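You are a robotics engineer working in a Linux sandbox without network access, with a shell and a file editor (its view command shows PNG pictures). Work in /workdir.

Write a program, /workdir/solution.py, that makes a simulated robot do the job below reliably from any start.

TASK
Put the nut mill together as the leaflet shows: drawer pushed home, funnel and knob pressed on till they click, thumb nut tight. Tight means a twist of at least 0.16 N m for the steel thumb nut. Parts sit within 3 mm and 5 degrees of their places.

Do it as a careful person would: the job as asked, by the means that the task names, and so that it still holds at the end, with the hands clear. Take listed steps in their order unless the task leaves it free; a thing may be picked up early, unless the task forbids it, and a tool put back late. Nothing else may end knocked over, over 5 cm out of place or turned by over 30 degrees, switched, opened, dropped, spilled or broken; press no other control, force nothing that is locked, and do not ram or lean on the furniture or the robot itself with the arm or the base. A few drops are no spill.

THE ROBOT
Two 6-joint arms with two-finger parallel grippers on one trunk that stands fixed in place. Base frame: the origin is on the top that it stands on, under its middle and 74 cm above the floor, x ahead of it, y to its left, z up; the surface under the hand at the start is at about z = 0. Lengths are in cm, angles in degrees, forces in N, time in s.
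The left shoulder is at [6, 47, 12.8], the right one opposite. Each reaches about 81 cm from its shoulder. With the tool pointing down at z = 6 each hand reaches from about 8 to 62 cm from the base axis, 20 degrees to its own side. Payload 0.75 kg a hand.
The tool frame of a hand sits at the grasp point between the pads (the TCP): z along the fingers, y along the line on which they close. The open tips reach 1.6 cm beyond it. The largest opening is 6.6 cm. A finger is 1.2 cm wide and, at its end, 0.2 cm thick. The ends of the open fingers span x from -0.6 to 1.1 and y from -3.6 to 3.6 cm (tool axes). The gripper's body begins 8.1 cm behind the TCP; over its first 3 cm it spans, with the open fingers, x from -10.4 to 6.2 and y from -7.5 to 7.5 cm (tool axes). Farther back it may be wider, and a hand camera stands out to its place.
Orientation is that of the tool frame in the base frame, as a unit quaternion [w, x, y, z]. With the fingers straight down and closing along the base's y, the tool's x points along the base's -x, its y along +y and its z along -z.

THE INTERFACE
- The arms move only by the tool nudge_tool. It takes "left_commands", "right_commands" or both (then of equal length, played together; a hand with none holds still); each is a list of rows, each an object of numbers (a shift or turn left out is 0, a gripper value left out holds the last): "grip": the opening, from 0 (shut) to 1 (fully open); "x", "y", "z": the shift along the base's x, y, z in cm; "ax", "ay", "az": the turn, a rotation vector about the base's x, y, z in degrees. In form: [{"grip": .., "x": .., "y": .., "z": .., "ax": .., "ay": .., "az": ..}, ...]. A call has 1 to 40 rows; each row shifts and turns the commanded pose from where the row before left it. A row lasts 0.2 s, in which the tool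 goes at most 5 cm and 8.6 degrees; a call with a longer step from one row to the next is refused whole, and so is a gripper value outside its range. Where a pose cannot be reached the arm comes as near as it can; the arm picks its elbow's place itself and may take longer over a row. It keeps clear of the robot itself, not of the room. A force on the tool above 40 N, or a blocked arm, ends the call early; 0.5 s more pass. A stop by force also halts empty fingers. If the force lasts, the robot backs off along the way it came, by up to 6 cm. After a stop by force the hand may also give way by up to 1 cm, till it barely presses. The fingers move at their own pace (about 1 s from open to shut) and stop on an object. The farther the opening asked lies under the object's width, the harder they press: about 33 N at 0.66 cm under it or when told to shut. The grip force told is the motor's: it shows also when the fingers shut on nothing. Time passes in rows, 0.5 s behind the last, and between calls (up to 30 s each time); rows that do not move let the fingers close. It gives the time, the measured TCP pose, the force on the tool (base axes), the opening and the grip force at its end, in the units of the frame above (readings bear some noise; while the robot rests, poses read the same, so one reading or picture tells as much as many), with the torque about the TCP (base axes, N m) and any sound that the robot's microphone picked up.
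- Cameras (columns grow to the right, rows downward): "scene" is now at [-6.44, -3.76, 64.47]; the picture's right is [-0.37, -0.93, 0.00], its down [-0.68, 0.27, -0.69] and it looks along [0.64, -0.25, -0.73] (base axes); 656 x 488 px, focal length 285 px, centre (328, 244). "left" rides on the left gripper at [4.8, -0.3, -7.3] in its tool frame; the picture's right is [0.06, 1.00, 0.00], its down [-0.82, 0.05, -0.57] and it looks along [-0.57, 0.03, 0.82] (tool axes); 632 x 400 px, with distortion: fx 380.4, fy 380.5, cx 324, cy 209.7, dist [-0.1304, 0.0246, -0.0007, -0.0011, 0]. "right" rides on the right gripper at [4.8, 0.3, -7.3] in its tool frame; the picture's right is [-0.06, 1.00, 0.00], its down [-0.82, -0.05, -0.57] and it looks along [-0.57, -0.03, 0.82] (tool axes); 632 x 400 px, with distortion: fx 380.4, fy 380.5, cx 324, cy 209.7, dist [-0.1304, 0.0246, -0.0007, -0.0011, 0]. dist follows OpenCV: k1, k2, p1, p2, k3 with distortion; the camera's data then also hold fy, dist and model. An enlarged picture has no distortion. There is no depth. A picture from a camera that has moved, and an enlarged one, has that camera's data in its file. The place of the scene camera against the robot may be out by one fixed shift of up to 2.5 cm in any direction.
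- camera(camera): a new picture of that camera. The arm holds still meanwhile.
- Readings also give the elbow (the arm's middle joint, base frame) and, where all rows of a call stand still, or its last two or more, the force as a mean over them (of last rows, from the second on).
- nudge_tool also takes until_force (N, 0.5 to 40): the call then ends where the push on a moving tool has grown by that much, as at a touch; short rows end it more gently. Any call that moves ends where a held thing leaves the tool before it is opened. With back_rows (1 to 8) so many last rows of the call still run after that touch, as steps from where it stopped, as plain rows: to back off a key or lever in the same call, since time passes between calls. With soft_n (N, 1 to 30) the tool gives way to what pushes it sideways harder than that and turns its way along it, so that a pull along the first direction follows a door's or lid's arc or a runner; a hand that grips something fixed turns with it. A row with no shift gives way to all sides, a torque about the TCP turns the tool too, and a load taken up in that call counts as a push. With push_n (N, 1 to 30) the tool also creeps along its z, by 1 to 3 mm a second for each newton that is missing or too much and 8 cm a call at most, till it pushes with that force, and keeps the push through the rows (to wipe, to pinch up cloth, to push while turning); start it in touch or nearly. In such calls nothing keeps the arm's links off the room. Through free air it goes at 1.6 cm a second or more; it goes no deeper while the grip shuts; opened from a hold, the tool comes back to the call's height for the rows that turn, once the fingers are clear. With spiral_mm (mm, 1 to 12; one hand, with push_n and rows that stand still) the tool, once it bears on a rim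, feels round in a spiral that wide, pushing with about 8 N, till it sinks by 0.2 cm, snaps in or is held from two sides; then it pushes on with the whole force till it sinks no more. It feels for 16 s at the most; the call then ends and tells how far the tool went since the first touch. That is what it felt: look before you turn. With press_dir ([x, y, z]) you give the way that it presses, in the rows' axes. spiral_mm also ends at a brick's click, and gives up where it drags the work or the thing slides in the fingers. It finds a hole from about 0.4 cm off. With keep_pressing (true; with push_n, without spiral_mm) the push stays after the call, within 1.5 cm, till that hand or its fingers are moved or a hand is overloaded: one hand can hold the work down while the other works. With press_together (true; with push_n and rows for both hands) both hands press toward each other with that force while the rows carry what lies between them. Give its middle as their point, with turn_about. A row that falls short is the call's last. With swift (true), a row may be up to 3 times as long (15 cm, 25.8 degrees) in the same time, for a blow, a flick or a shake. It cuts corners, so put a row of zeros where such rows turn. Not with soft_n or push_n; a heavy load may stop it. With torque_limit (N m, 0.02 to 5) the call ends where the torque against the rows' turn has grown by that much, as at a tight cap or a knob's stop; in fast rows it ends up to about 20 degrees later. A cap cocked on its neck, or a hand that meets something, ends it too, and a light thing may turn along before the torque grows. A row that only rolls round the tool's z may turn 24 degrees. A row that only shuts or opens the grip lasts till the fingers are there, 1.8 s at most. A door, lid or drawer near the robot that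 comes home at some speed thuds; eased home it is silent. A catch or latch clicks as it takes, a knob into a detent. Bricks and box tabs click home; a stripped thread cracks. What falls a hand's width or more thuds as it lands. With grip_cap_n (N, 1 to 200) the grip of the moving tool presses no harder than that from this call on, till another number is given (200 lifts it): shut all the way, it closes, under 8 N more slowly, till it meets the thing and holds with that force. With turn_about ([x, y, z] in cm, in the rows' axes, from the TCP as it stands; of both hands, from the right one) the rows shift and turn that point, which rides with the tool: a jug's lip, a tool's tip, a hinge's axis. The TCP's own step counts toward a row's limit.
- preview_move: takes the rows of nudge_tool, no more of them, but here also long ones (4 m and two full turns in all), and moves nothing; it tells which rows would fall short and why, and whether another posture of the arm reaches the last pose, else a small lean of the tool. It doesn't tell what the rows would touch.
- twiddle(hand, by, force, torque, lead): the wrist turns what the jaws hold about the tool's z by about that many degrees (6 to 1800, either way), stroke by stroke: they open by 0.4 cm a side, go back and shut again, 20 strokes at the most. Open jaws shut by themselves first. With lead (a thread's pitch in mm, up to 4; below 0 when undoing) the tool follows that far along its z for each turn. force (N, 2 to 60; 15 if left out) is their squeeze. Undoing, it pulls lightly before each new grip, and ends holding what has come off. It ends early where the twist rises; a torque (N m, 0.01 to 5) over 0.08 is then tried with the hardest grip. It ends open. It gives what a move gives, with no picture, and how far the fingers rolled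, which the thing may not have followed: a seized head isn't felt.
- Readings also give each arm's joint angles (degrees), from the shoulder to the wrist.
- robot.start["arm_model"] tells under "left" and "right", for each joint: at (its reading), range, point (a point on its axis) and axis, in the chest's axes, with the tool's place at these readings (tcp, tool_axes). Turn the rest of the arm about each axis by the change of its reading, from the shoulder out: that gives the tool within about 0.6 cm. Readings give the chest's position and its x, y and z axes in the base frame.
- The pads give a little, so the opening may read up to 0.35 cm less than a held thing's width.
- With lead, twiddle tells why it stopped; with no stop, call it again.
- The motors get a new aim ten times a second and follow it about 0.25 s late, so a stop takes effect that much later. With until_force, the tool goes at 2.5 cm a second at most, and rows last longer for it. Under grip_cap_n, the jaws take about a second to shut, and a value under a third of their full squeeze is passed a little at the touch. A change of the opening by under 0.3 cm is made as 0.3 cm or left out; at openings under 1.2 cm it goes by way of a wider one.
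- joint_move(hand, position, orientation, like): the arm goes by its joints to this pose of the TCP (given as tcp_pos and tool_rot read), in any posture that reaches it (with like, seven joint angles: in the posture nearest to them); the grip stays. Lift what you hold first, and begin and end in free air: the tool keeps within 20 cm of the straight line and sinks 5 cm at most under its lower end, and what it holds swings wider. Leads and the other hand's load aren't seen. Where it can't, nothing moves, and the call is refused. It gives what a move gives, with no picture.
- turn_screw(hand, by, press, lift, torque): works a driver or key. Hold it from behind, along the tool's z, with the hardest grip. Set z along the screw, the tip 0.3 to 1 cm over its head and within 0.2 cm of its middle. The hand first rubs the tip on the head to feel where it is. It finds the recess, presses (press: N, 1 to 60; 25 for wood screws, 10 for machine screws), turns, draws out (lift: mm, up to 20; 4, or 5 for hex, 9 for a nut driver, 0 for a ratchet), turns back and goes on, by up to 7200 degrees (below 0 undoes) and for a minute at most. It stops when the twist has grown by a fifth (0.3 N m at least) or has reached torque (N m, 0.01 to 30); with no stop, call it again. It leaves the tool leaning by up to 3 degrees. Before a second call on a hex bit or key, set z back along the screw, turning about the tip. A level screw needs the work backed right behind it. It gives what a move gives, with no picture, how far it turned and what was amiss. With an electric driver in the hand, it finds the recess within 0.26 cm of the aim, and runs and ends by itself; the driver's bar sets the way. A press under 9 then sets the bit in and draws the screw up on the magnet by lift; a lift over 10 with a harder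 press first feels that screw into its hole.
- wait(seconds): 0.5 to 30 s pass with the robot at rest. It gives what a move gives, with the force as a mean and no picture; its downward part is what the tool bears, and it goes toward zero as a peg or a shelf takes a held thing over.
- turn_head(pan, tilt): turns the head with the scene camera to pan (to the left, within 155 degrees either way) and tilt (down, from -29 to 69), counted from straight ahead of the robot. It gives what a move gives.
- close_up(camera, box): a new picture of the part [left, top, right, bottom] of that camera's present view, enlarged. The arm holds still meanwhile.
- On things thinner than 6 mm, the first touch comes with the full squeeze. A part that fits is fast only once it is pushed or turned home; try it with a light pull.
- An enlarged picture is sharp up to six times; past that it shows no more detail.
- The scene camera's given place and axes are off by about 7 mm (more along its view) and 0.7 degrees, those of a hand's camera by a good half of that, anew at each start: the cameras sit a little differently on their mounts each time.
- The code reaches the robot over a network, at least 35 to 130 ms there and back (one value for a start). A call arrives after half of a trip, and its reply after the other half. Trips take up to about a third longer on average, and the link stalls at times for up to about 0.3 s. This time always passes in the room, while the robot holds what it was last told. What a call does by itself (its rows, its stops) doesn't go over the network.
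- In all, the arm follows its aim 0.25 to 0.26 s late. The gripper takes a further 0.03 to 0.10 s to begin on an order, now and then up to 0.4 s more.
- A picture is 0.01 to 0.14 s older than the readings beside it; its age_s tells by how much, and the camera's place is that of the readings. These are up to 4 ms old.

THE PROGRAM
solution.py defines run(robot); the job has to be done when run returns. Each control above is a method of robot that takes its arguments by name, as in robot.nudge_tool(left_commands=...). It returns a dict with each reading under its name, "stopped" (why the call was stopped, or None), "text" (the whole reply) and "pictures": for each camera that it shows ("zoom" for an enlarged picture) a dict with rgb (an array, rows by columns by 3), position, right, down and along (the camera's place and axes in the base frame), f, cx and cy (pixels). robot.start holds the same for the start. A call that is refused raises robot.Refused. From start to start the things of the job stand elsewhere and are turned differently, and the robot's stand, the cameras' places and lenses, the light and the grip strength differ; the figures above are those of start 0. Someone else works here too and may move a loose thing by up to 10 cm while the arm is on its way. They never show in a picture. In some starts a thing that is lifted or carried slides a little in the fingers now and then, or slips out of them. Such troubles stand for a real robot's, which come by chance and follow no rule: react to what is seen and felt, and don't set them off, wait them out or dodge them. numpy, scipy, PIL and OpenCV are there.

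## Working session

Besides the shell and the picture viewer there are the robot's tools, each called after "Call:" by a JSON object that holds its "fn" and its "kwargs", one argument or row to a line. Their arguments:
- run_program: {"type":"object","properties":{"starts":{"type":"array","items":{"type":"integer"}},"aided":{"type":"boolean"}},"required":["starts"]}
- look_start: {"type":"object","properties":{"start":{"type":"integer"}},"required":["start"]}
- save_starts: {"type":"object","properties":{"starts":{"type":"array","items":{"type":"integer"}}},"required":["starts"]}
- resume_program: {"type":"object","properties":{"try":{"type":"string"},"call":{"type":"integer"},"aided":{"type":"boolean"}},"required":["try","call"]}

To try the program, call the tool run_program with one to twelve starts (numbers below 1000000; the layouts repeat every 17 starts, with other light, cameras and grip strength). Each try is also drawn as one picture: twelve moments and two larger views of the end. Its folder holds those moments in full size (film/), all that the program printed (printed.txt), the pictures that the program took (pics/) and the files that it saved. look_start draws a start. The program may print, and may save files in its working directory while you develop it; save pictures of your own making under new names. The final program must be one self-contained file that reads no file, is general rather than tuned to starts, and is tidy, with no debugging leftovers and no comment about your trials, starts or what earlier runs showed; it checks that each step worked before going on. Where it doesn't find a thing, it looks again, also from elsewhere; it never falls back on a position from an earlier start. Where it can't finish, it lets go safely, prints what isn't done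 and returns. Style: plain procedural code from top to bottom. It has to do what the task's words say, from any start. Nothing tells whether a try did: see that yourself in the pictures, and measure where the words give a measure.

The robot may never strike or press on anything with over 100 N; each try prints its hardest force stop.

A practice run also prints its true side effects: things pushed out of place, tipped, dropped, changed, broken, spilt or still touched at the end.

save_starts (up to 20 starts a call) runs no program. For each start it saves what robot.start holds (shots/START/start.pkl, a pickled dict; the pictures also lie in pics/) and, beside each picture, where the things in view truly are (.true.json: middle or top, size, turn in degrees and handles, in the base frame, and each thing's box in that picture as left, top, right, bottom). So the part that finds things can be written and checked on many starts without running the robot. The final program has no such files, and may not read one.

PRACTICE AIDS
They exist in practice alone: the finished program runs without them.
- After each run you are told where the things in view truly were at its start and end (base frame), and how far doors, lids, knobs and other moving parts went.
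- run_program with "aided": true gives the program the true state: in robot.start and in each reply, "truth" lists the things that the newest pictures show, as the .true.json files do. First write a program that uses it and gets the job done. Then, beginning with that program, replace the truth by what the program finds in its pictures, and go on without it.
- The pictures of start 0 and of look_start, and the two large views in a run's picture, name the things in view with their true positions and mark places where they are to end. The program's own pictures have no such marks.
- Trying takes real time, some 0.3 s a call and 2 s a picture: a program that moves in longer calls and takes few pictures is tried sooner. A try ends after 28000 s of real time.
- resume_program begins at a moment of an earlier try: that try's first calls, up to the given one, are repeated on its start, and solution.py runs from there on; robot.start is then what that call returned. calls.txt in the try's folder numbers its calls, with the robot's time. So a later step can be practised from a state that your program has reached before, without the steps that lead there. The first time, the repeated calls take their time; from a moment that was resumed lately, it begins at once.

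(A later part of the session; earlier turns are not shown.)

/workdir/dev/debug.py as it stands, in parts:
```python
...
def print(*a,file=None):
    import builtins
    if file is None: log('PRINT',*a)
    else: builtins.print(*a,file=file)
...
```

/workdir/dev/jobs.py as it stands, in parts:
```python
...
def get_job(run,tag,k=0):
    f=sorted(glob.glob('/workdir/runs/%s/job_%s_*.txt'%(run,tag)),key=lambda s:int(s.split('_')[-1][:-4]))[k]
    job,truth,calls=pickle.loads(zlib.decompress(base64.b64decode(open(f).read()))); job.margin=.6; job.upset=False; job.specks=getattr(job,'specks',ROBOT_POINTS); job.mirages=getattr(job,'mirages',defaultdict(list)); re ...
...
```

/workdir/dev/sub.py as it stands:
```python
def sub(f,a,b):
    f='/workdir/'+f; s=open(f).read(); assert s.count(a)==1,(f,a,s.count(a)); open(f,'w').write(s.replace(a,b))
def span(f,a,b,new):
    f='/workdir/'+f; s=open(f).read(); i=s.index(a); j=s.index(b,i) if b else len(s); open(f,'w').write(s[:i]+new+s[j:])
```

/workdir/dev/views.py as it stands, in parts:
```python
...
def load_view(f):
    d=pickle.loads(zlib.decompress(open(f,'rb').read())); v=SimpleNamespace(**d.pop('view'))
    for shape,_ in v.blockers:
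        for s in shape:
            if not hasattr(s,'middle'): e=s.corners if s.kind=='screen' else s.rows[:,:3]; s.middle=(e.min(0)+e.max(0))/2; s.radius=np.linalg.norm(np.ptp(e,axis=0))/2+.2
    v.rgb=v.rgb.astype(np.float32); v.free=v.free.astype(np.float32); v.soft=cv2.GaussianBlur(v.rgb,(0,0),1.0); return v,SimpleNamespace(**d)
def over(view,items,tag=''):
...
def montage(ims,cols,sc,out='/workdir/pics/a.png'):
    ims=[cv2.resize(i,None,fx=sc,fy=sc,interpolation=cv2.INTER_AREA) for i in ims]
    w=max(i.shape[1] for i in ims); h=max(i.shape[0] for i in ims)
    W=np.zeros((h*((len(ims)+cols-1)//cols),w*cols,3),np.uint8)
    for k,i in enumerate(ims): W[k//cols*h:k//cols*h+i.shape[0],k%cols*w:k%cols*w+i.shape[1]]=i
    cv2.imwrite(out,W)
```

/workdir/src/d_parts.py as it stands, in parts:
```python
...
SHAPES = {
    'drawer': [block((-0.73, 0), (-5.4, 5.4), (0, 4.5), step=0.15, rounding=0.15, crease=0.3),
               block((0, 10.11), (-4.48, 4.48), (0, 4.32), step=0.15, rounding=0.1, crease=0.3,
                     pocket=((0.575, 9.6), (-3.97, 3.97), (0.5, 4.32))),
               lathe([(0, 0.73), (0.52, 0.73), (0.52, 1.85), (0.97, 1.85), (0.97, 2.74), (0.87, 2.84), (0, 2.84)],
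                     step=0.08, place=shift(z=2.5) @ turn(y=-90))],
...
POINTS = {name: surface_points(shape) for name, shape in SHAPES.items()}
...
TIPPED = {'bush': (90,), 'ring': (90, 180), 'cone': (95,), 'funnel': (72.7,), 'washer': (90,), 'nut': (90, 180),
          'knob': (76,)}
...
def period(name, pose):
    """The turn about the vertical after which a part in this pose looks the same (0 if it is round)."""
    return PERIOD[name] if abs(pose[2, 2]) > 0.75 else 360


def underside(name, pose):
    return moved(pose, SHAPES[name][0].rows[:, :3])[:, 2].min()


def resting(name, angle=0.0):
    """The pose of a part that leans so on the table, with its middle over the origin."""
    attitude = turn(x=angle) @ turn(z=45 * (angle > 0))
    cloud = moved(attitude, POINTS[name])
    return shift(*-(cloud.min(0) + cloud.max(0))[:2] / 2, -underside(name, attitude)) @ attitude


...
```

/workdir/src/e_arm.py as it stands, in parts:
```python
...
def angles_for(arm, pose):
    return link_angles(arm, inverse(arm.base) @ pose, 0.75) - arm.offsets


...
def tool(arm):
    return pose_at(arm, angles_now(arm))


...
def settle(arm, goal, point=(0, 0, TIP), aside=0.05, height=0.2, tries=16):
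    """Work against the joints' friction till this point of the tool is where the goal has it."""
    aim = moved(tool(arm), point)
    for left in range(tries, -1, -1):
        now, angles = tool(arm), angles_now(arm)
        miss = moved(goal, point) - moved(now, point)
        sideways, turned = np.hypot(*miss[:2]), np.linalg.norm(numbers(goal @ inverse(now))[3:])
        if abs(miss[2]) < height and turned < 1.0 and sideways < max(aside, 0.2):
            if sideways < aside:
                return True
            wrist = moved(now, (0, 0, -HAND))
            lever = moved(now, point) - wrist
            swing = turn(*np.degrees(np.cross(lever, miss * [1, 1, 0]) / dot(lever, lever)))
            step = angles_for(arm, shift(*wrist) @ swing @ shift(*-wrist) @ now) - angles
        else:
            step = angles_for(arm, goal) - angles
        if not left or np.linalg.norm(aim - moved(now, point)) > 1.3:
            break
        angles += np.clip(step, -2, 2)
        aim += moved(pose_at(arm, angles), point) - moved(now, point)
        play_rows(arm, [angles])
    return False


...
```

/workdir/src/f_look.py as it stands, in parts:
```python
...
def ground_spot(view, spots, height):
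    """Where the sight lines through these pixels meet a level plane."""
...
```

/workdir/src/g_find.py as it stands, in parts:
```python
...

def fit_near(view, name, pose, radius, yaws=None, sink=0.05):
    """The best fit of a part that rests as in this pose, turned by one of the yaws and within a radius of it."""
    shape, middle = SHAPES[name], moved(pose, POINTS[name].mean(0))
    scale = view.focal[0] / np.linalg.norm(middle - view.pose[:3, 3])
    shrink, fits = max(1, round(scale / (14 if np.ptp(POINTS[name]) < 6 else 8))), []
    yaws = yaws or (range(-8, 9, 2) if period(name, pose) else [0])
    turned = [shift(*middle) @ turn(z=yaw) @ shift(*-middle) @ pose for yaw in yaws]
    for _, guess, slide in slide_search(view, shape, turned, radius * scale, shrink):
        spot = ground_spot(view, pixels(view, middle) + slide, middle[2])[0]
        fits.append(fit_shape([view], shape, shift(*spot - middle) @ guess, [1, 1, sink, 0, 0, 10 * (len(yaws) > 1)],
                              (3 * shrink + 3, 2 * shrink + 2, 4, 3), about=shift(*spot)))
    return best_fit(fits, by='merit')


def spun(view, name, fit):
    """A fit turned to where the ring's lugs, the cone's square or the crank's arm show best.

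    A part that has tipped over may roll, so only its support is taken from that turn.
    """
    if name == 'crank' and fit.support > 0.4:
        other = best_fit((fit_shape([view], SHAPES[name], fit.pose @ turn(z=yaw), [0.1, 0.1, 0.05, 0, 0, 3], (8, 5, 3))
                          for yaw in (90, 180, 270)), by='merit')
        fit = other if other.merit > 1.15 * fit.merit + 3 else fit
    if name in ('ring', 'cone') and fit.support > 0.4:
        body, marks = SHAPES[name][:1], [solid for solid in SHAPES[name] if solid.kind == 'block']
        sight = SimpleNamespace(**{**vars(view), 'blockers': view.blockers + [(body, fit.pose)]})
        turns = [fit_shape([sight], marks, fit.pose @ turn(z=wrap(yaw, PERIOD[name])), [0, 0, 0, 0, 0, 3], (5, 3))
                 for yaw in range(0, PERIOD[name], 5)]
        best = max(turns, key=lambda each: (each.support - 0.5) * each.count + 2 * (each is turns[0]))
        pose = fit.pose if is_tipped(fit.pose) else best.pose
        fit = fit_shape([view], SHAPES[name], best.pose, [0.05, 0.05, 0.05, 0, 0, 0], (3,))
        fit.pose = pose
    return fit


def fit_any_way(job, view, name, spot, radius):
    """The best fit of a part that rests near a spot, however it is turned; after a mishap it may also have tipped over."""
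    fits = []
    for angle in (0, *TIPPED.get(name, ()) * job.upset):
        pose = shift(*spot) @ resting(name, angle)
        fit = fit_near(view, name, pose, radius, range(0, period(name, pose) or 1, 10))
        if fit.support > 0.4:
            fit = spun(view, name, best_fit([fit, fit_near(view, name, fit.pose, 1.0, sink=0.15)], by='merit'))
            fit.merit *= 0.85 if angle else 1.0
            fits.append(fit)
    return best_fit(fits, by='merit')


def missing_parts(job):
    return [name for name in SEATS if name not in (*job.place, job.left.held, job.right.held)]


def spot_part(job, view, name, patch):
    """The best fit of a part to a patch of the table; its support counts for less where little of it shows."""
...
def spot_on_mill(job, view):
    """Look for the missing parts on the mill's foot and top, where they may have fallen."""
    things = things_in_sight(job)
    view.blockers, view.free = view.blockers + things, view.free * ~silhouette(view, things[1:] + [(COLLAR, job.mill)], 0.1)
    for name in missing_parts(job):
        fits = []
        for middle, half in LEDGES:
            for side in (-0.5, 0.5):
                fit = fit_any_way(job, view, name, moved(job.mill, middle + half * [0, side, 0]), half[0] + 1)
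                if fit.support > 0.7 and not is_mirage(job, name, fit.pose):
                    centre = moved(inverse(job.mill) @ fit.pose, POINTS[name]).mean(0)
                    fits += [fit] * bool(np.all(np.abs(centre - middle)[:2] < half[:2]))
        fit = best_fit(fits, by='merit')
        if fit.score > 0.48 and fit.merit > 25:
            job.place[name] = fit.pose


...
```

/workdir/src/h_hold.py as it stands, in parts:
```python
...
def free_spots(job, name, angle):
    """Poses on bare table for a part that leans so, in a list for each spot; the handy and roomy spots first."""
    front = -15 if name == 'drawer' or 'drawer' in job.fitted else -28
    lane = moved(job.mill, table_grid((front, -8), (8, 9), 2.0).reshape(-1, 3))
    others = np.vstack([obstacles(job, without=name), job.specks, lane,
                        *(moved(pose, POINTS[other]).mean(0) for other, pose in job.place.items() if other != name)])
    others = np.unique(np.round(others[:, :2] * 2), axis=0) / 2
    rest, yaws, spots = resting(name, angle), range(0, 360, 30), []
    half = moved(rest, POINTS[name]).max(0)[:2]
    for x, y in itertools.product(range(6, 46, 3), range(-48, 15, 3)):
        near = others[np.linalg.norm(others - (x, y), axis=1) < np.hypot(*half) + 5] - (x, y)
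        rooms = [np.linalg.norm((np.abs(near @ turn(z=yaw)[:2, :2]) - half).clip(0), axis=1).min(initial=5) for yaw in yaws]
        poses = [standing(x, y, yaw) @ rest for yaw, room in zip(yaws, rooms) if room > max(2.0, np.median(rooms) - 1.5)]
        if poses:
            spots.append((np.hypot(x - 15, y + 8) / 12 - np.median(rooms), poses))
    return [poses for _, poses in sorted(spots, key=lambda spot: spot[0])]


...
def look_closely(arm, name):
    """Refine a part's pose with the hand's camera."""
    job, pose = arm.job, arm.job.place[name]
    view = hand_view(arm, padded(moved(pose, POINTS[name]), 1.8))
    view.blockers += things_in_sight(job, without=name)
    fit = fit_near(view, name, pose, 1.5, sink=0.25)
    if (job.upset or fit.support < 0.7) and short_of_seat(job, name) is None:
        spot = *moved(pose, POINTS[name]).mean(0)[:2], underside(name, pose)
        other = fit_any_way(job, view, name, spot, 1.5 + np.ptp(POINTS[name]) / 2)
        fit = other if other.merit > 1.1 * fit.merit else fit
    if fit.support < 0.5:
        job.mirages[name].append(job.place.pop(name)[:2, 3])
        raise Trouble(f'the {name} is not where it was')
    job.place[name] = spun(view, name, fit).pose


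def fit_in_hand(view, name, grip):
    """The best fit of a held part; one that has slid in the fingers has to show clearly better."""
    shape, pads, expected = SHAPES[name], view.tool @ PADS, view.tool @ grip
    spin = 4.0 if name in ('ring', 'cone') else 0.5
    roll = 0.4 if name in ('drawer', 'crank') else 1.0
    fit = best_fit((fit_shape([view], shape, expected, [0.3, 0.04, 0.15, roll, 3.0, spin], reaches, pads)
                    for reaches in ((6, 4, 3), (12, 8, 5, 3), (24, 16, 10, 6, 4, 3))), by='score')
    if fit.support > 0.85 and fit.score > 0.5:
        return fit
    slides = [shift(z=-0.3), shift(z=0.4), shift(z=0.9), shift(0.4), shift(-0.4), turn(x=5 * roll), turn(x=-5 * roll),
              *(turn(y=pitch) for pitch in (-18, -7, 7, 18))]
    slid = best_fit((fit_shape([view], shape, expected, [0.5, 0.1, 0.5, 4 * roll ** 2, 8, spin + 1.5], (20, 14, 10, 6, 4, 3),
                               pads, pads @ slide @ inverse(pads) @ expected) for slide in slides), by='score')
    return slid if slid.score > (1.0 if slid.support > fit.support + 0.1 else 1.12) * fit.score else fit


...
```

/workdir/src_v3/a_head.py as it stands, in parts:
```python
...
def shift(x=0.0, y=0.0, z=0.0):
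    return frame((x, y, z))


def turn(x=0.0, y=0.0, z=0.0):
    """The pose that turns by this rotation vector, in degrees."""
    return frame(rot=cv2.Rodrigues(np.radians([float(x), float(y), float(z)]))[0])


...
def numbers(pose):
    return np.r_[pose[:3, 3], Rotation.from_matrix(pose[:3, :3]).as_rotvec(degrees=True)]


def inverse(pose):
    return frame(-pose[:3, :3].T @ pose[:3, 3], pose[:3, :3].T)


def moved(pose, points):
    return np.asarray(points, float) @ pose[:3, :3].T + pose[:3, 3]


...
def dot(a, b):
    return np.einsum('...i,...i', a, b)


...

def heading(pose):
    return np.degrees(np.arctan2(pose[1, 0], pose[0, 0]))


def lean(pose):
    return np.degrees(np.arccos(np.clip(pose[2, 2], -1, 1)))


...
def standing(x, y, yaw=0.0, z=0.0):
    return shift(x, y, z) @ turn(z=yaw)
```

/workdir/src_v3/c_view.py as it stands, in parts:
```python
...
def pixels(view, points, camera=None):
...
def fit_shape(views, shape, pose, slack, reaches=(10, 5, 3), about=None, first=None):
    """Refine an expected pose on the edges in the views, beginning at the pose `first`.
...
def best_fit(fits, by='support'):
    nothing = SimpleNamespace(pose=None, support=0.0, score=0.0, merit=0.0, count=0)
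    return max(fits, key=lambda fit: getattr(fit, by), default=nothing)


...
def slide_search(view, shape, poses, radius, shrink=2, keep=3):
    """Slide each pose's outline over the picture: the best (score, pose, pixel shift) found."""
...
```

View /workdir/pics/b.png

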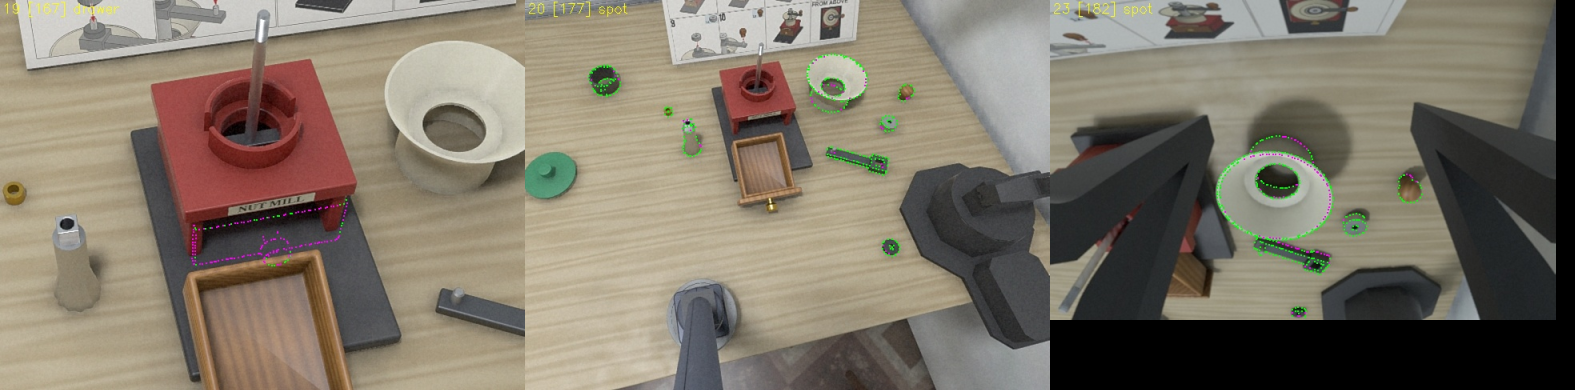

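View /workdir/pics/a.png

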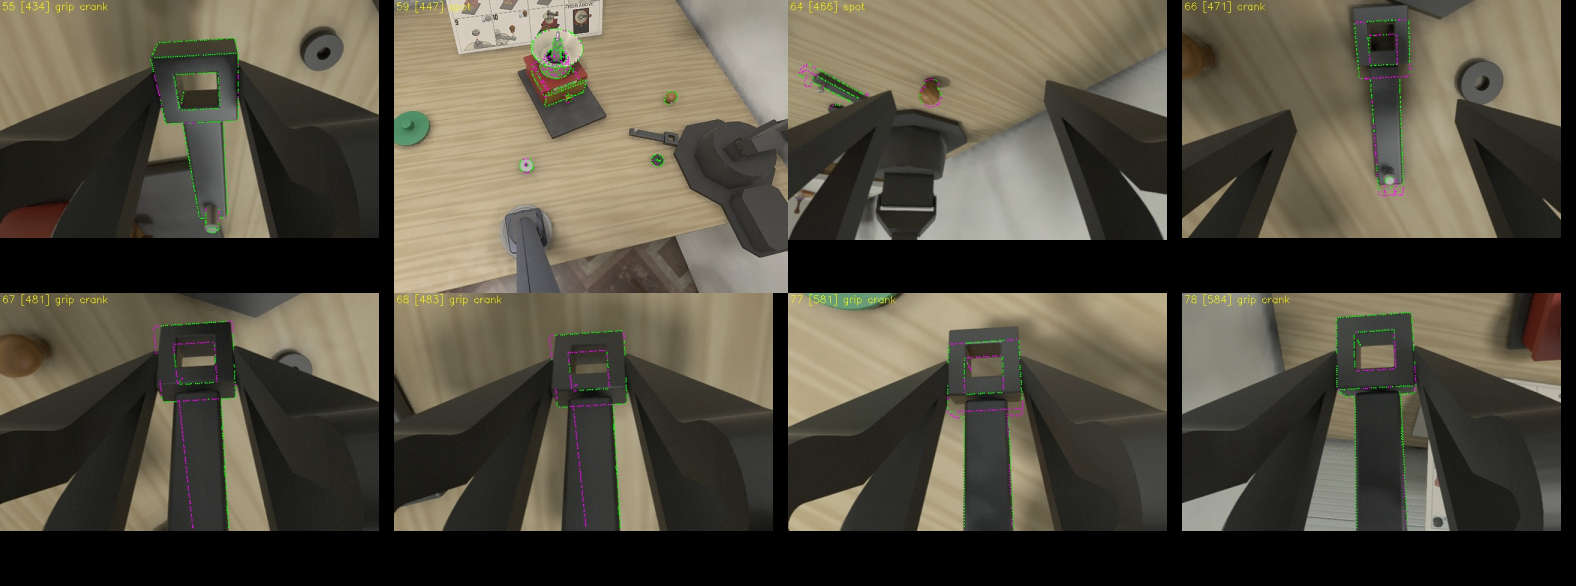

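```bash
cd /workdir && cat > dev/t28.py <<'EOF'
exec(open('/workdir/dev/jobs.py').read())
R='/workdir/runs/040_start54/'
job=get_job('040_start54','crank',1)
v,d=load_view(R+'v0471.pkz'); t=d.truth['crank']; m=d.truth['mill']
tm=standing(*m['centre'][:2],m['yaw']+90)@shift(3.9); fix=job.mill@inverse(tm)
P=fix@standing(*t['centre'][:2],t['yaw'])@shift(-4.05)
print(numbers(P),numbers(d.pose),numbers(v.tool))
ims=[over(v,[(SHAPES['crank'],P)],'true')]
v2,d2=load_view(R+'v0449.pkz'); ims.append(over(v2,[(SHAPES['crank'],P)],'true'))
v3,d3=load_view(R+'v0481.pkz'); print(d3.truth['crank'],numbers(v3.tool@d3.grip)); ims.append(over(v3,[(SHAPES['crank'],v3.tool@d3.grip)],'expected'))
v3,d3=load_view(R+'v0483.pkz'); print(d3.truth['crank'],numbers(v3.tool@d3.grip)); ims.append(over(v3,[],'expected'))
montage(ims,2,1)
EOF
python3 dev/t28.py
```

```text
[ 14.19 -37.89   0.     0.     0.    64.58] [ 15.39 -36.27   0.14   0.     0.    65.08] [  16.11  -34.27    7.74   90.2  -140.49   11.92]
{'name': 'iron crank', 'centre': [14.7, -35.0, 10.2], 'size': [11.1, 3.0, 2.2], 'yaw': 65.0, 'tilt': 50, 'foot_top_z': [5.2, 15.1]} [ 14.23 -37.26   6.9   -0.21   0.23  64.61]
{'name': 'iron crank', 'centre': [8.3, -16.3, 7.9], 'size': [11.1, 3.0, 2.2], 'yaw': 90.0, 'tilt': 46, 'foot_top_z': [3.1, 12.6]} [  8.92 -19.08   4.11   0.36   0.22  89.77]
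```

View /workdir/pics/a.png

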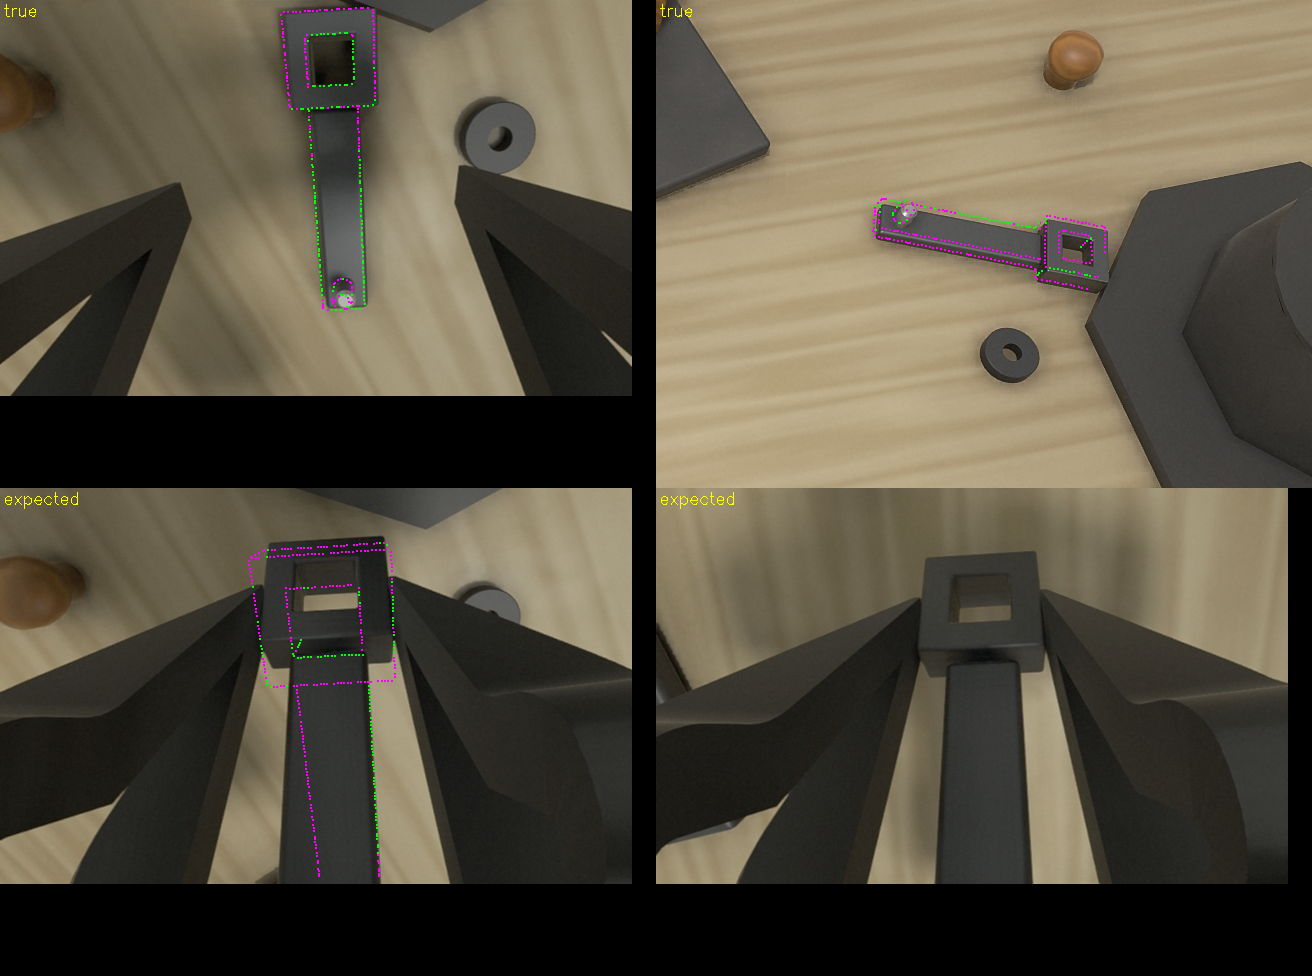

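```bash
cd /workdir && cat > dev/t28.py <<'EOF'
exec(open('/workdir/dev/jobs.py').read())
R='/workdir/runs/040_start54/'
job=get_job('040_start54','crank',1); job.upset=True
v,d=load_view(R+'v0449.pkz'); patch=d.patch; name='crank'
print(patch.mean(0),np.ptp(patch,axis=0))
P=standing(14.19,-37.89,64.58)
f=fit_near(v,name,P,1.0); print('true',f.support,f.score,f.merit,f.count,numbers(f.pose))
height, eye, middle = POINTS[name][:, 2].mean(), v.pose[:3, 3], patch.mean(0)
radius = np.linalg.norm(patch - middle, axis=1).max() + 1.0 + height
pose=shift(*middle + (eye - middle) * [1, 1, 0] * height / eye[2])@resting(name,0)
middle=moved(pose,POINTS[name].mean(0)); scale = v.focal[0] / np.linalg.norm(middle - v.pose[:3, 3]); shrink=max(1, round(scale /8)); print(scale,shrink,radius)
for stepy in (10,5):
  turned = [shift(*middle) @ turn(z=yaw) @ shift(*-middle) @ pose for yaw in range(0,360,stepy)]
  for s,g,sl in slide_search(v,SHAPES[name],turned,radius*scale,shrink,keep=8): print(round(s,3),round(heading(g)),sl)
  print()
v,d=load_view(R+'v0471.pkz')
f=fit_near(v,name,P,1.0); print('true',f.support,f.score,f.merit,f.count,numbers(f.pose))
for r in (1.5,2.5): f=fit_near(v,name,d.pose,r,sink=.25); print('near',f.support,f.score,f.merit,f.count,numbers(f.pose))
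f=fit_any_way(job,v,name,(*moved(d.pose, POINTS[name]).mean(0)[:2],0.14),1.5 + np.ptp(POINTS[name]) / 2); print('any',f.support,f.score,f.merit,f.count,numbers(f.pose))
EOF
python3 dev/t28.py; cat dev/slips.py; cat dev/e13.py
```

```text
[ 15.65 -35.1    0.  ] [ 6.24 11.16  0.  ]
true 0.9427561837455829 0.6239242417273849 119.97056040884993 366 [ 13.94 -37.94  -0.01   0.     0.    65.01]
18.322838846113616 2 7.9583318874575175
0.454 60 [-6 -2]
0.418 70 [ -8 -12]
0.328 -110 [-32 -14]
0.317 60 [6 0]
0.309 -110 [-18 -10]
0.298 -120 [-18  -8]
0.291 -120 [-82 -24]
0.274 -110 [-56 -16]

0.626 65 [-6 -8]
0.454 60 [-6 -2]
0.418 70 [ -8 -12]
0.356 -115 [-24 -12]
0.331 55 [-8  4]
0.328 -110 [-32 -14]
0.326 55 [-6 -4]
0.323 65 [-40 -14]

true 0.8522238163558106 0.5282051081941675 114.37948020566743 375 [ 14.08 -37.79  -0.04   0.     0.    64.73]
near 0.5994020926756353 0.39159648718483614 64.08902496332766 367 [ 14.38 -37.17   0.06   0.     0.    64.81]
near 0.8464849354375896 0.5347936551128265 116.67558880681999 375 [ 14.08 -37.8   -0.1    0.     0.    64.77]
any 0.8480463096960926 0.5344357719938169 115.54755922386374 372 [ 14.08 -37.79  -0.08   0.     0.    64.76]
import glob,pickle,sys
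for d in sorted(sum((glob.glob('/workdir/runs/%s*'%a) for a in sys.argv[1:]),[])):
    f=open(d+'/calls.pkl','rb'); C=[]
    while 1:
        try: C.append(pickle.load(f))
        except EOFError: break
    for i,(c,k,r) in enumerate(C):
        if r.get('stopped') and 'left the tool' in r['stopped']:
            h='left' if 'left_commands' in k else 'right'
            p=[x[2] for x in C[:i] if h+'_tcp_pos' in x[2]][-1]
            print(d[-11:],i+1,h,len(k[h+'_commands']),r['stopped'][:17],p[h+'_tcp_pos'],r[h+'_tcp_pos'],p[h+'_gripper_width'],r[h+'_gripper_width'],[l for l in r['text'].split('\n') if l.startswith('heard')])

import random
def tlog(tag,name,job):
    t=DBG.truth.get(name,{}); p=job.place.get(name)
    fix=job.mill@inverse(truth_pose(DBG.truth['mill']))
    log('EXP',tag,name,'true',f2(moved(fix,t['centre'])),'tilt',t['tilt'],'yaw',t['yaw'],'| est',None if p is None else (f2(moved(p,(POINTS[name].min(0)+POINTS[name].max(0))/2)),round(lean(p))))
def lay_down(job,name,rnd):
    arm=job.right
    if name in ('bush','washer','nut','ring','knob','cone') : 
        if np.hypot(*(job.place[name][:2,3]-(15,-12)))>14: relay(job,name)
    pose=job.place[name]; others=obstacles(job,without=name); points=np.vstack([others,moved(pose,POINTS[name])])
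    gs=[g for g in grasps(name,False) if name=='funnel' or g.pose[2,2]>-.8]
    gs=[g for g in gs if pick_strain(arm,pose,g,points)<3.5]; rnd.shuffle(gs)
    angle={'bush':78,'washer':85,'nut':82,'ring':84,'cone':85}.get(name,TIPPED[name][0])
    spots=free_spots(job,name,angle)[:25]; rnd.shuffle(spots)
    for g in gs[:20]:
        for poses in spots:
            rnd.shuffle(poses)
            for s in poses:
                s=rolled_to(s,g.pose)
                if pick_strain(arm,s,g,others)<3.5:
                    take(arm,name,g); put_down(arm,s); return True
    log('EXP cannot lay',name)
def assemble(job):
    get_ready(job); rnd=random.Random(int(job.mill[0,3]*1e4))
    for name in rnd.sample(['cone','knob','bush','nut','ring','funnel'],6):
        try:
            if name not in job.place: search(job,[name])
            if not lay_down(job,name,rnd): continue
            del job.place[name]; job.upset=True
            survey(job); tlog('spotted',name,job)
        except Trouble as e:
            log('EXP trouble in laying',name,e)
            take_stock(job,'drawer')
            if job.right.held: put_down(job.right)
            if job.left.held: put_down(job.left)
        for k in range(4):
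            try:
                if name not in job.place: search(job,[name]); tlog('searched',name,job)
                if not is_tipped(job.place[name]): break
                if not relay(job,name): log('EXP no relay',name); break
                survey(job); tlog('relayed',name,job)
            except Trouble as e:
                log('EXP trouble',name,e)
                take_stock(job,'drawer')
                if job.right.held: put_down(job.right)
                if job.left.held: put_down(job.left)
```

```bash
cd /workdir && python3 dev/slips.py 029 030 031 033 039 040 | cut -c1-150; grep -h "grip " runs/0{29,30,31,33,39,40}*/log.txt | awk '{ if ($12>9 || $12<-9 || $11>5 || $11<-5) print }' | cut -c1-100 | head -40
```

```text
/029_start1 269 left 15 stopped in row 6  [49.47, 11.8, 10.14] [38.11, 3.7, 8.64] 5.49 0.0 []
/029_start4 212 right 2 stopped in row 2  [11.96, -9.04, 4.92] [12.29, -8.66, 4.89] 5.54 0.0 []
030_start10 197 left 6 stopped in row 5  [42.62, 13.92, 3.34] [42.47, 13.79, 9.01] 5.5 0.0 []
030_start10 474 right 19 stopped in row 9  [32.83, -34.89, 8.31] [33.31, -34.53, 24.09] 2.9 0.0 ['heard: thud']
030_start11 488 right 22 stopped in row 14 [24.82, -40.48, 8.52] [36.26, -22.04, 20.89] 2.41 0.0 ['heard: thud']
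030_start13 338 right 6 stopped in row 6  [36.94, -33.65, 6.27] [36.89, -33.35, 13.03] 0.2 0.0 []
030_start16 328 right 6 stopped in row 6  [43.86, -3.64, 6.61] [43.75, -3.72, 12.3] 2.0 0.0 []
031_start29 406 right 22 stopped in row 6  [36.52, -33.67, 12.83] [37.69, -33.6, 25.94] 0.22 0.0 []
033_start27 460 right 19 stopped in row 6  [33.14, -34.74, 8.71] [33.86, -34.23, 21.28] 2.88 0.0 ['heard: thud']
033_start29 337 right 6 stopped in row 6  [15.25, -5.26, 6.73] [15.41, -5.19, 13.2] 2.0 0.0 []
033_start32 489 right 21 stopped in row 9  [36.72, -45.0, 8.54] [38.21, -40.72, 19.03] 2.83 0.0 ['heard: thud']
033_start34 320 right 20 stopped in row 10 [14.24, -9.4, 12.62] [21.79, -9.85, 25.74] 2.08 0.0 ['heard: thud']
033_start36 510 right 6 stopped in row 6  [33.67, -49.42, 2.07] [33.36, -49.49, 8.8] 2.9 0.0 []
033_start37 245 right 6 stopped in row 6  [36.57, 1.09, 3.75] [36.67, 1.13, 10.32] 5.54 0.0 []
033_start37 279 right 16 stopped in row 5  [36.44, 1.74, 8.89] [25.59, -0.07, 11.62] 5.52 0.0 []
039_start39 231 left 6 stopped in row 6  [22.11, 10.95, 3.74] [22.05, 11.08, 10.32] 5.53 0.0 []
039_start39 279 right 6 stopped in row 6  [18.18, 0.83, 3.25] [18.1, 0.6, 9.44] 5.53 0.0 []
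039_start42 76 right 6 stopped in row 6  [27.02, -27.96, 1.62] [26.74, -28.16, 7.94] 1.74 0.0 []
039_start46 83 right 6 stopped in row 6  [43.39, -2.43, 3.73] [43.11, -2.59, 9.41] 5.52 0.0 []
039_start46 631 right 21 stopped in row 7  [15.38, -5.99, 8.15] [15.75, -5.42, 22.05] 2.88 0.0 ['heard: thud']
039_start46 704 right 21 stopped in row 1  [14.41, -7.0, 8.09] [14.42, -6.92, 8.3] 3.03 0.0 []
039_start46 976 right 6 stopped in row 6  [16.02, -5.83, 1.07] [15.75, -5.89, 7.22] 2.82 0.0 []
040_start49 79 right 6 stopped in row 6  [45.81, -5.06, 3.81] [45.66, -5.16, 9.57] 5.55 0.0 []
040_start49 552 right 6 stopped in row 6  [37.08, -45.03, 1.83] [36.57, -45.09, 8.27] 2.82 0.0 []
040_start52 160 right 24 stopped in row 23 [14.07, 2.38, 9.74] [17.48, -18.85, 9.02] 1.21 0.0 []
040_start54 235 right 6 stopped in row 6  [36.97, 0.64, 3.69] [36.83, 0.47, 10.19] 5.54 0.0 []
040_start54 435 right 36 stopped in row 5  [22.21, -36.4, 8.39] [22.42, -36.2, 12.57] 2.94 0.0 []
[434] grip ring w 5.44 0.72 581 -0.01 -0.00 -0.19 -0.49 -16.14 1.18 o 31
[350] grip cone w 1.98 0.68 262 -0.09 0.00 -0.11 -0.74 -24.06 -0.42 o 42
[431] grip crank w 2.92 0.87 394 0.00 -0.00 0.11 -0.07 11.03 0.19 o 56
[581] grip crank w 2.94 0.68 360 -0.20 0.01 -0.24 -0.49 -26.32 -0.14 o 77
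```

```bash
cd /workdir && python3 - <<'EOF'
exec(open('dev/sub.py').read())
sub('src/d_parts.py','''    return moved(pose, SHAPES[name][0].rows[:, :3])[:, 2].min()
''','''    return min(moved(pose @ solid.place, solid.rows[:, :3])[:, 2].min() for solid in SHAPES[name])


def middle_of(name, pose):
    return moved(pose, POINTS[name].mean(0))
''')
sub('src/a_head.py','''def heading(pose):''','''def turn_about(point, x=0.0, y=0.0, z=0.0):
    return shift(*point) @ turn(x, y, z) @ shift(*-point)


def heading(pose):''')
sub('src/g_find.py','''    shape, middle = SHAPES[name], moved(pose, POINTS[name].mean(0))''','''    shape, middle = SHAPES[name], middle_of(name, pose)''')
sub('src/g_find.py','''[shift(*middle) @ turn(z=yaw) @ shift(*-middle) @ pose for yaw in yaws]''','''[turn_about(middle, z=yaw) @ pose for yaw in yaws]''')
sub('src/e_arm.py','''            swing = turn(*np.degrees(np.cross(lever, miss * [1, 1, 0]) / dot(lever, lever)))
            step = angles_for(arm, shift(*wrist) @ swing @ shift(*-wrist) @ now) - angles''','''            swing = turn_about(wrist, *np.degrees(np.cross(lever, miss * [1, 1, 0]) / dot(lever, lever)))
            step = angles_for(arm, swing @ now) - angles''')
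span('src/g_find.py','def fit_any_way(','def missing_parts','''def fit_aslant(view, name, level):
    """The best fit of a part that is propped up on something, beginning from a level pose."""
    fits = []
    for angle, way in itertools.product((10, 25), range(0, 360, 45)):
        pose = turn_about(middle_of(name, level), *angle * turn(z=way)[:3, 0]) @ level
        for sink, reaches in ((0.5, (24, 16, 10, 6)), (0.15, (8, 5, 3))):
            sight = view.pose[:3, 3] - middle_of(name, pose)
            pose = shift(*sight / sight[2] * (underside(name, level) - underside(name, pose))) @ pose
            fit = fit_shape([view], SHAPES[name], pose, [1, 1, sink, 8, 8, 8], reaches, shift(*middle_of(name, pose)))
            pose = fit.pose
        fits.append(fit)
    return best_fit(fits, by='merit')


def fit_any_way(job, view, name, spot, radius):
    """The best fit of a part that rests near a spot, however it is turned; after a mishap it may also have tipped."""
    fits = []
    for angle in (0, *TIPPED.get(name, ()) * job.upset):
        pose = shift(*spot) @ resting(name, angle)
        fit = fit_near(view, name, pose, radius, range(0, period(name, pose) or 1, 5 if np.ptp(POINTS[name]) > 10 else 10))
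        if fit.support > 0.35:
            fit = spun(view, name, best_fit([fit, fit_near(view, name, fit.pose, 1.0, sink=0.15)], by='merit'))
            if job.upset and fit.support < 0.85:
                aslant = spun(view, name, fit_aslant(view, name, fit.pose))
                fit = aslant if aslant.support > max(0.7, fit.support + 0.1) and aslant.merit > 1.25 * fit.merit else fit
            fit.merit *= 0.85 if angle else 1.0
            fits.append(fit)
    return best_fit(fits, by='merit')


''')
sub('src/h_hold.py','''*(turn(y=pitch) for pitch in (-18, -7, 7, 18))]''','''*(turn(y=sign * pitch) for pitch in (7, 18, 32, 48, 64) for sign in (-1, 1))]''')
sub('src/h_hold.py','''*moved(pose, POINTS[name]).mean(0)[:2], underside''','''*middle_of(name, pose)[:2], underside''')
sub('src/h_hold.py','''*(moved(pose, POINTS[other]).mean(0) for other''','''*(middle_of(other, pose) for other''')
sub('src/g_find.py','''moved(inverse(job.mill) @ fit.pose, POINTS[name]).mean(0)''','''middle_of(name, inverse(job.mill) @ fit.pose)''')
EOF
cat > dev/t28.py <<'EOF'
exec(open('/workdir/dev/jobs.py').read())
R='/workdir/runs/040_start52/'; ims=[]
job=get_job('040_start52','drawer',1); job.upset=True
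for n in (178,183):
    v,d=load_view(R+'v%04d.pkz'%n); t=time.time(); f=spot_part(job,v,'drawer',d.patch); print(f.support,f.score,f.merit,lean(f.pose),numbers(f.pose),underside('drawer',f.pose),time.time()-t); ims.append(over(v,[(SHAPES['drawer'],f.pose)]))
R='/workdir/runs/040_start54/'
v,d=load_view(R+'v0449.pkz');  t=time.time(); f=spot_part(job,v,'crank',d.patch); print(f.support,f.score,f.merit,lean(f.pose),numbers(f.pose),time.time()-t); ims.append(over(v,[(SHAPES['crank'],f.pose)]))
v,d=load_view(R+'v0481.pkz');  t=time.time(); f=fit_in_hand(v,'crank',d.grip); print(f.support,f.score,f.merit,lean(f.pose),numbers(f.pose),time.time()-t); ims.append(over(v,[(SHAPES['crank'],f.pose)]))
montage(ims,2,1)
EOF
export OMP_NUM_THREADS=1 OPENBLAS_NUM_THREADS=1; python3 dev/t28.py
```

```text
0.5573203333857524 0.3235798230414191 78.58440947203843 0.0 [ 15.89 -14.51  -0.03   0.     0.     0.09] -0.030238771393072295 2.9215526580810547
0.6835262300904873 0.6272448314773456 76.64772276703579 18.670490165649383 [ 18.33 -15.17   0.68  -1.34 -18.63   4.12] 0.27136662090537117 2.000145673751831
0.9395430579964849 0.6231187142606519 120.37727420715548 1.2074182697257333e-06 [ 13.96 -37.96  -0.05   0.     0.    65.01] 1.0411708354949951
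0.5475797579757975 0.4538005189984252 92.28186870782743 4.630363780381387 [ 14.18 -37.35   6.25   3.01  -3.85  64.96] 0.7525975704193115
```

View /workdir/pics/a.png

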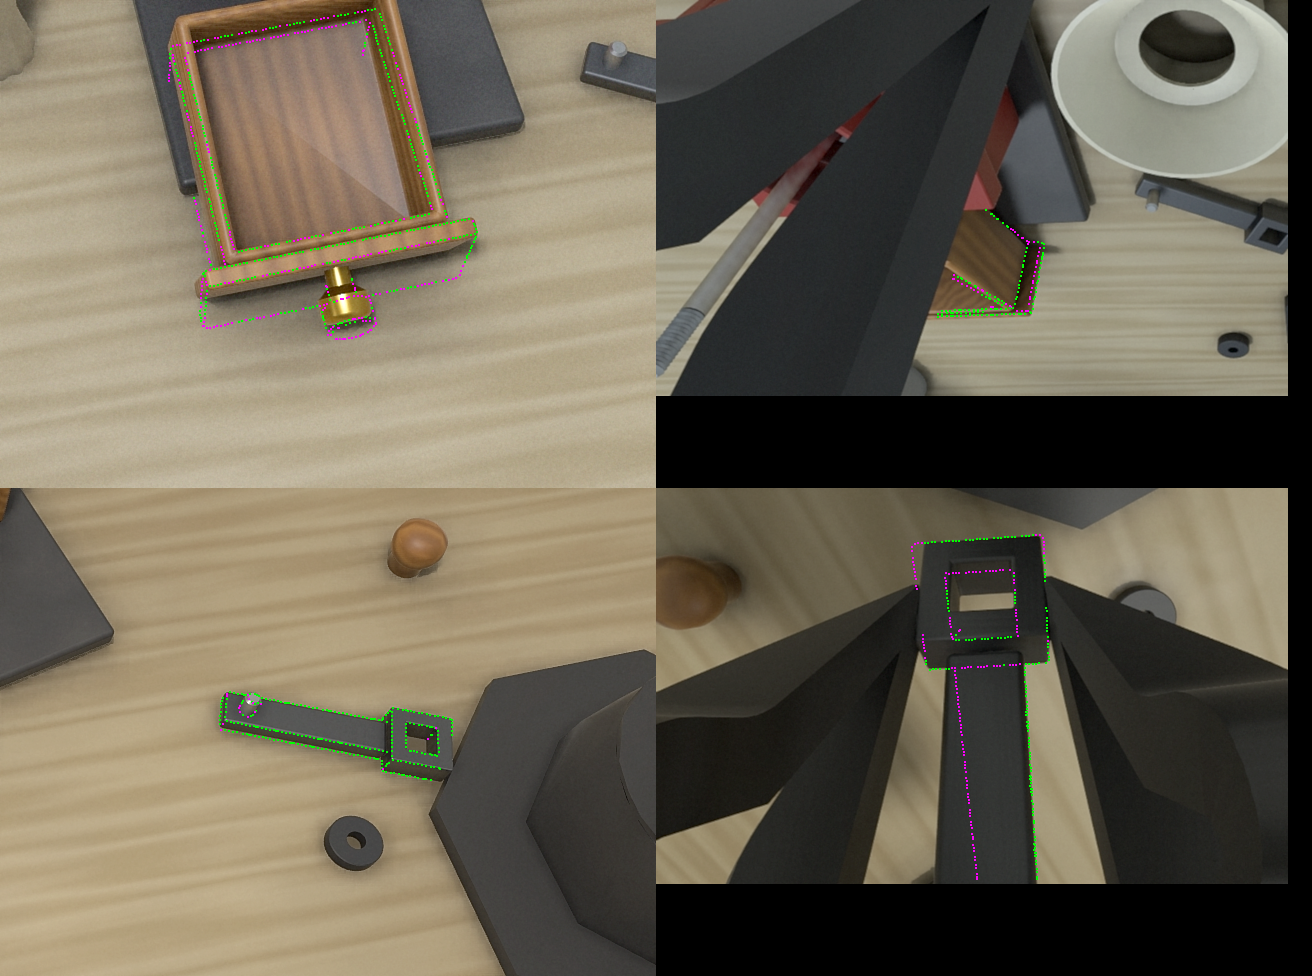

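```bash
cd /workdir && python3 - <<'EOF'
exec(open('dev/sub.py').read())
span('src/g_find.py','def fit_near(','def spun(','''def fit_among(view, name, poses, radius, slack):
    """The best fit of a part that rests as in one of these poses, within a radius of them."""
    scale = view.focal[0] / np.linalg.norm(middle_of(name, poses[0]) - view.pose[:3, 3])
    shrink, fits = max(1, round(scale / (14 if np.ptp(POINTS[name]) < 6 else 8))), []
    for _, guess, slide in slide_search(view, SHAPES[name], poses, radius * scale, shrink):
        middle = middle_of(name, guess)
        spot = ground_spot(view, pixels(view, middle) + slide, middle[2])[0]
        fits.append(fit_shape([view], SHAPES[name], shift(*spot - middle) @ guess, slack,
                              (3 * shrink + 3, 2 * shrink + 2, 4, 3), about=shift(*spot)))
    return best_fit(fits, by='merit')


def fit_near(view, name, pose, radius, yaws=None, sink=0.05):
    """The best fit of a part that rests as in this pose, turned by one of the yaws and within a radius of it."""
    yaws = yaws or (range(-8, 9, 2) if period(name, pose) else [0])
    turned = [turn_about(middle_of(name, pose), z=yaw) @ pose for yaw in yaws]
    return fit_among(view, name, turned, radius, [1, 1, sink, 0, 0, 10 * (len(yaws) > 1)])


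''')
span('src/g_find.py','def fit_aslant(','def fit_any_way','''def fit_aslant(view, name, level):
    """The best fit of a part that is propped up on something, beginning from a level pose."""
    middle, floor = middle_of(name, level), underside(name, level)
    poses = [turn_about(middle, *angle * turn(z=way)[:3, 0]) @ turn_about(middle, z=yaw) @ level
             for angle in (8, 16, 24, 33) for way in range(0, 360, 30)
             for yaw in (range(-10, 11, 5) if period(name, level) else [0])]
    return fit_among(view, name, [on_floor(name, pose, floor) for pose in poses], 1 + np.ptp(POINTS[name]) / 5,
                     [1, 1, 0.15, 4, 4, 5])


''')
sub('src/d_parts.py','''def middle_of(name, pose):''','''def on_floor(name, pose, floor=0.0):
    return shift(z=floor - underside(name, pose)) @ pose


def middle_of(name, pose):''')
sub('src/d_parts.py','''    return shift(*-(cloud.min(0) + cloud.max(0))[:2] / 2, -underside(name, attitude)) @ attitude''','''    return shift(*-(cloud.min(0) + cloud.max(0))[:2] / 2) @ on_floor(name, attitude)''')
span('src/h_hold.py','''    slid = best_fit((fit_shape([view], shape, expected, [0.5''','''    return slid if''','''    slid = best_fit((fit_shape([view], shape, pads @ slide @ inverse(pads) @ expected, [0.5, 0.1, 0.5, 4 * roll ** 2, 8, spin + 1.5],
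                               (20, 14, 10, 6, 4, 3), pads) for slide in slides), by='score')
''')
EOF
export OMP_NUM_THREADS=1 OPENBLAS_NUM_THREADS=1; python3 dev/t28.py; grep -l fit_in_hand dev/t*.py; sed -n 1,40p dev/t14.py | cut -c1-220
```

```text
0.5573203333857524 0.3235798230414283 78.58440947204426 0.0 [ 15.89 -14.51  -0.03   0.     0.     0.09] -0.03023877139353992 4.31271767616272
0.8396380358997182 0.7623174642036843 102.7354007100131 15.428531039312999 [ 17.19 -14.65   0.27  -0.61 -15.42   2.72] -0.013895309924728483 2.859489917755127
0.9395430579964849 0.6231187142602531 120.37727420704202 1.2074182697257333e-06 [ 13.96 -37.96  -0.05   0.     0.    65.01] 1.0457448959350586
0.8863636363636364 0.6935192879582136 141.14651635604912 48.89517753112019 [ 14.4  -36.89   6.38  27.25 -43.63  60.43] 0.7467896938323975
dev/t14.py
dev/t26.py
dev/t27.py
dev/t28.py
exec(open('/workdir/dev/views.py').read())
import re,collections
R=collections.defaultdict(list)
for d in sorted(sum((glob.glob('/workdir/runs/%s*'%a) for a in sys.argv[1].split(',')),[])):
    for l in open(d+'/log.txt'):
        m=re.match(r'\[(\d+)\] grip (\w+) w \S+ ([\d.]+) \d+ (.*) o',l)
        if not m or (len(sys.argv)>2 and m[2] not in sys.argv[2:]): continue
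        v,k=load_view(d+'/v%04d.pkz'%int(m[1])); old=np.array(m[4].split(),float)
        f=fit_in_hand(v,k.name,k.grip); new=numbers(inverse(PADS)@inverse(v.tool)@f.pose@inverse(k.grip)@PADS)
        dd=np.abs(new-old); R[k.name].append((f.support,f.score))
        if dd[:3].max()>.08 or dd[3:5].max()>1: print(d[-11:],m[1],k.name,m[3],old,'->','%.2f %.2f'%(f.support,f.score),new,flush=True)
for k in R: print(k,len(R[k]),np.percentile(R[k],[0,10,50,100],axis=0).T.ravel())
```

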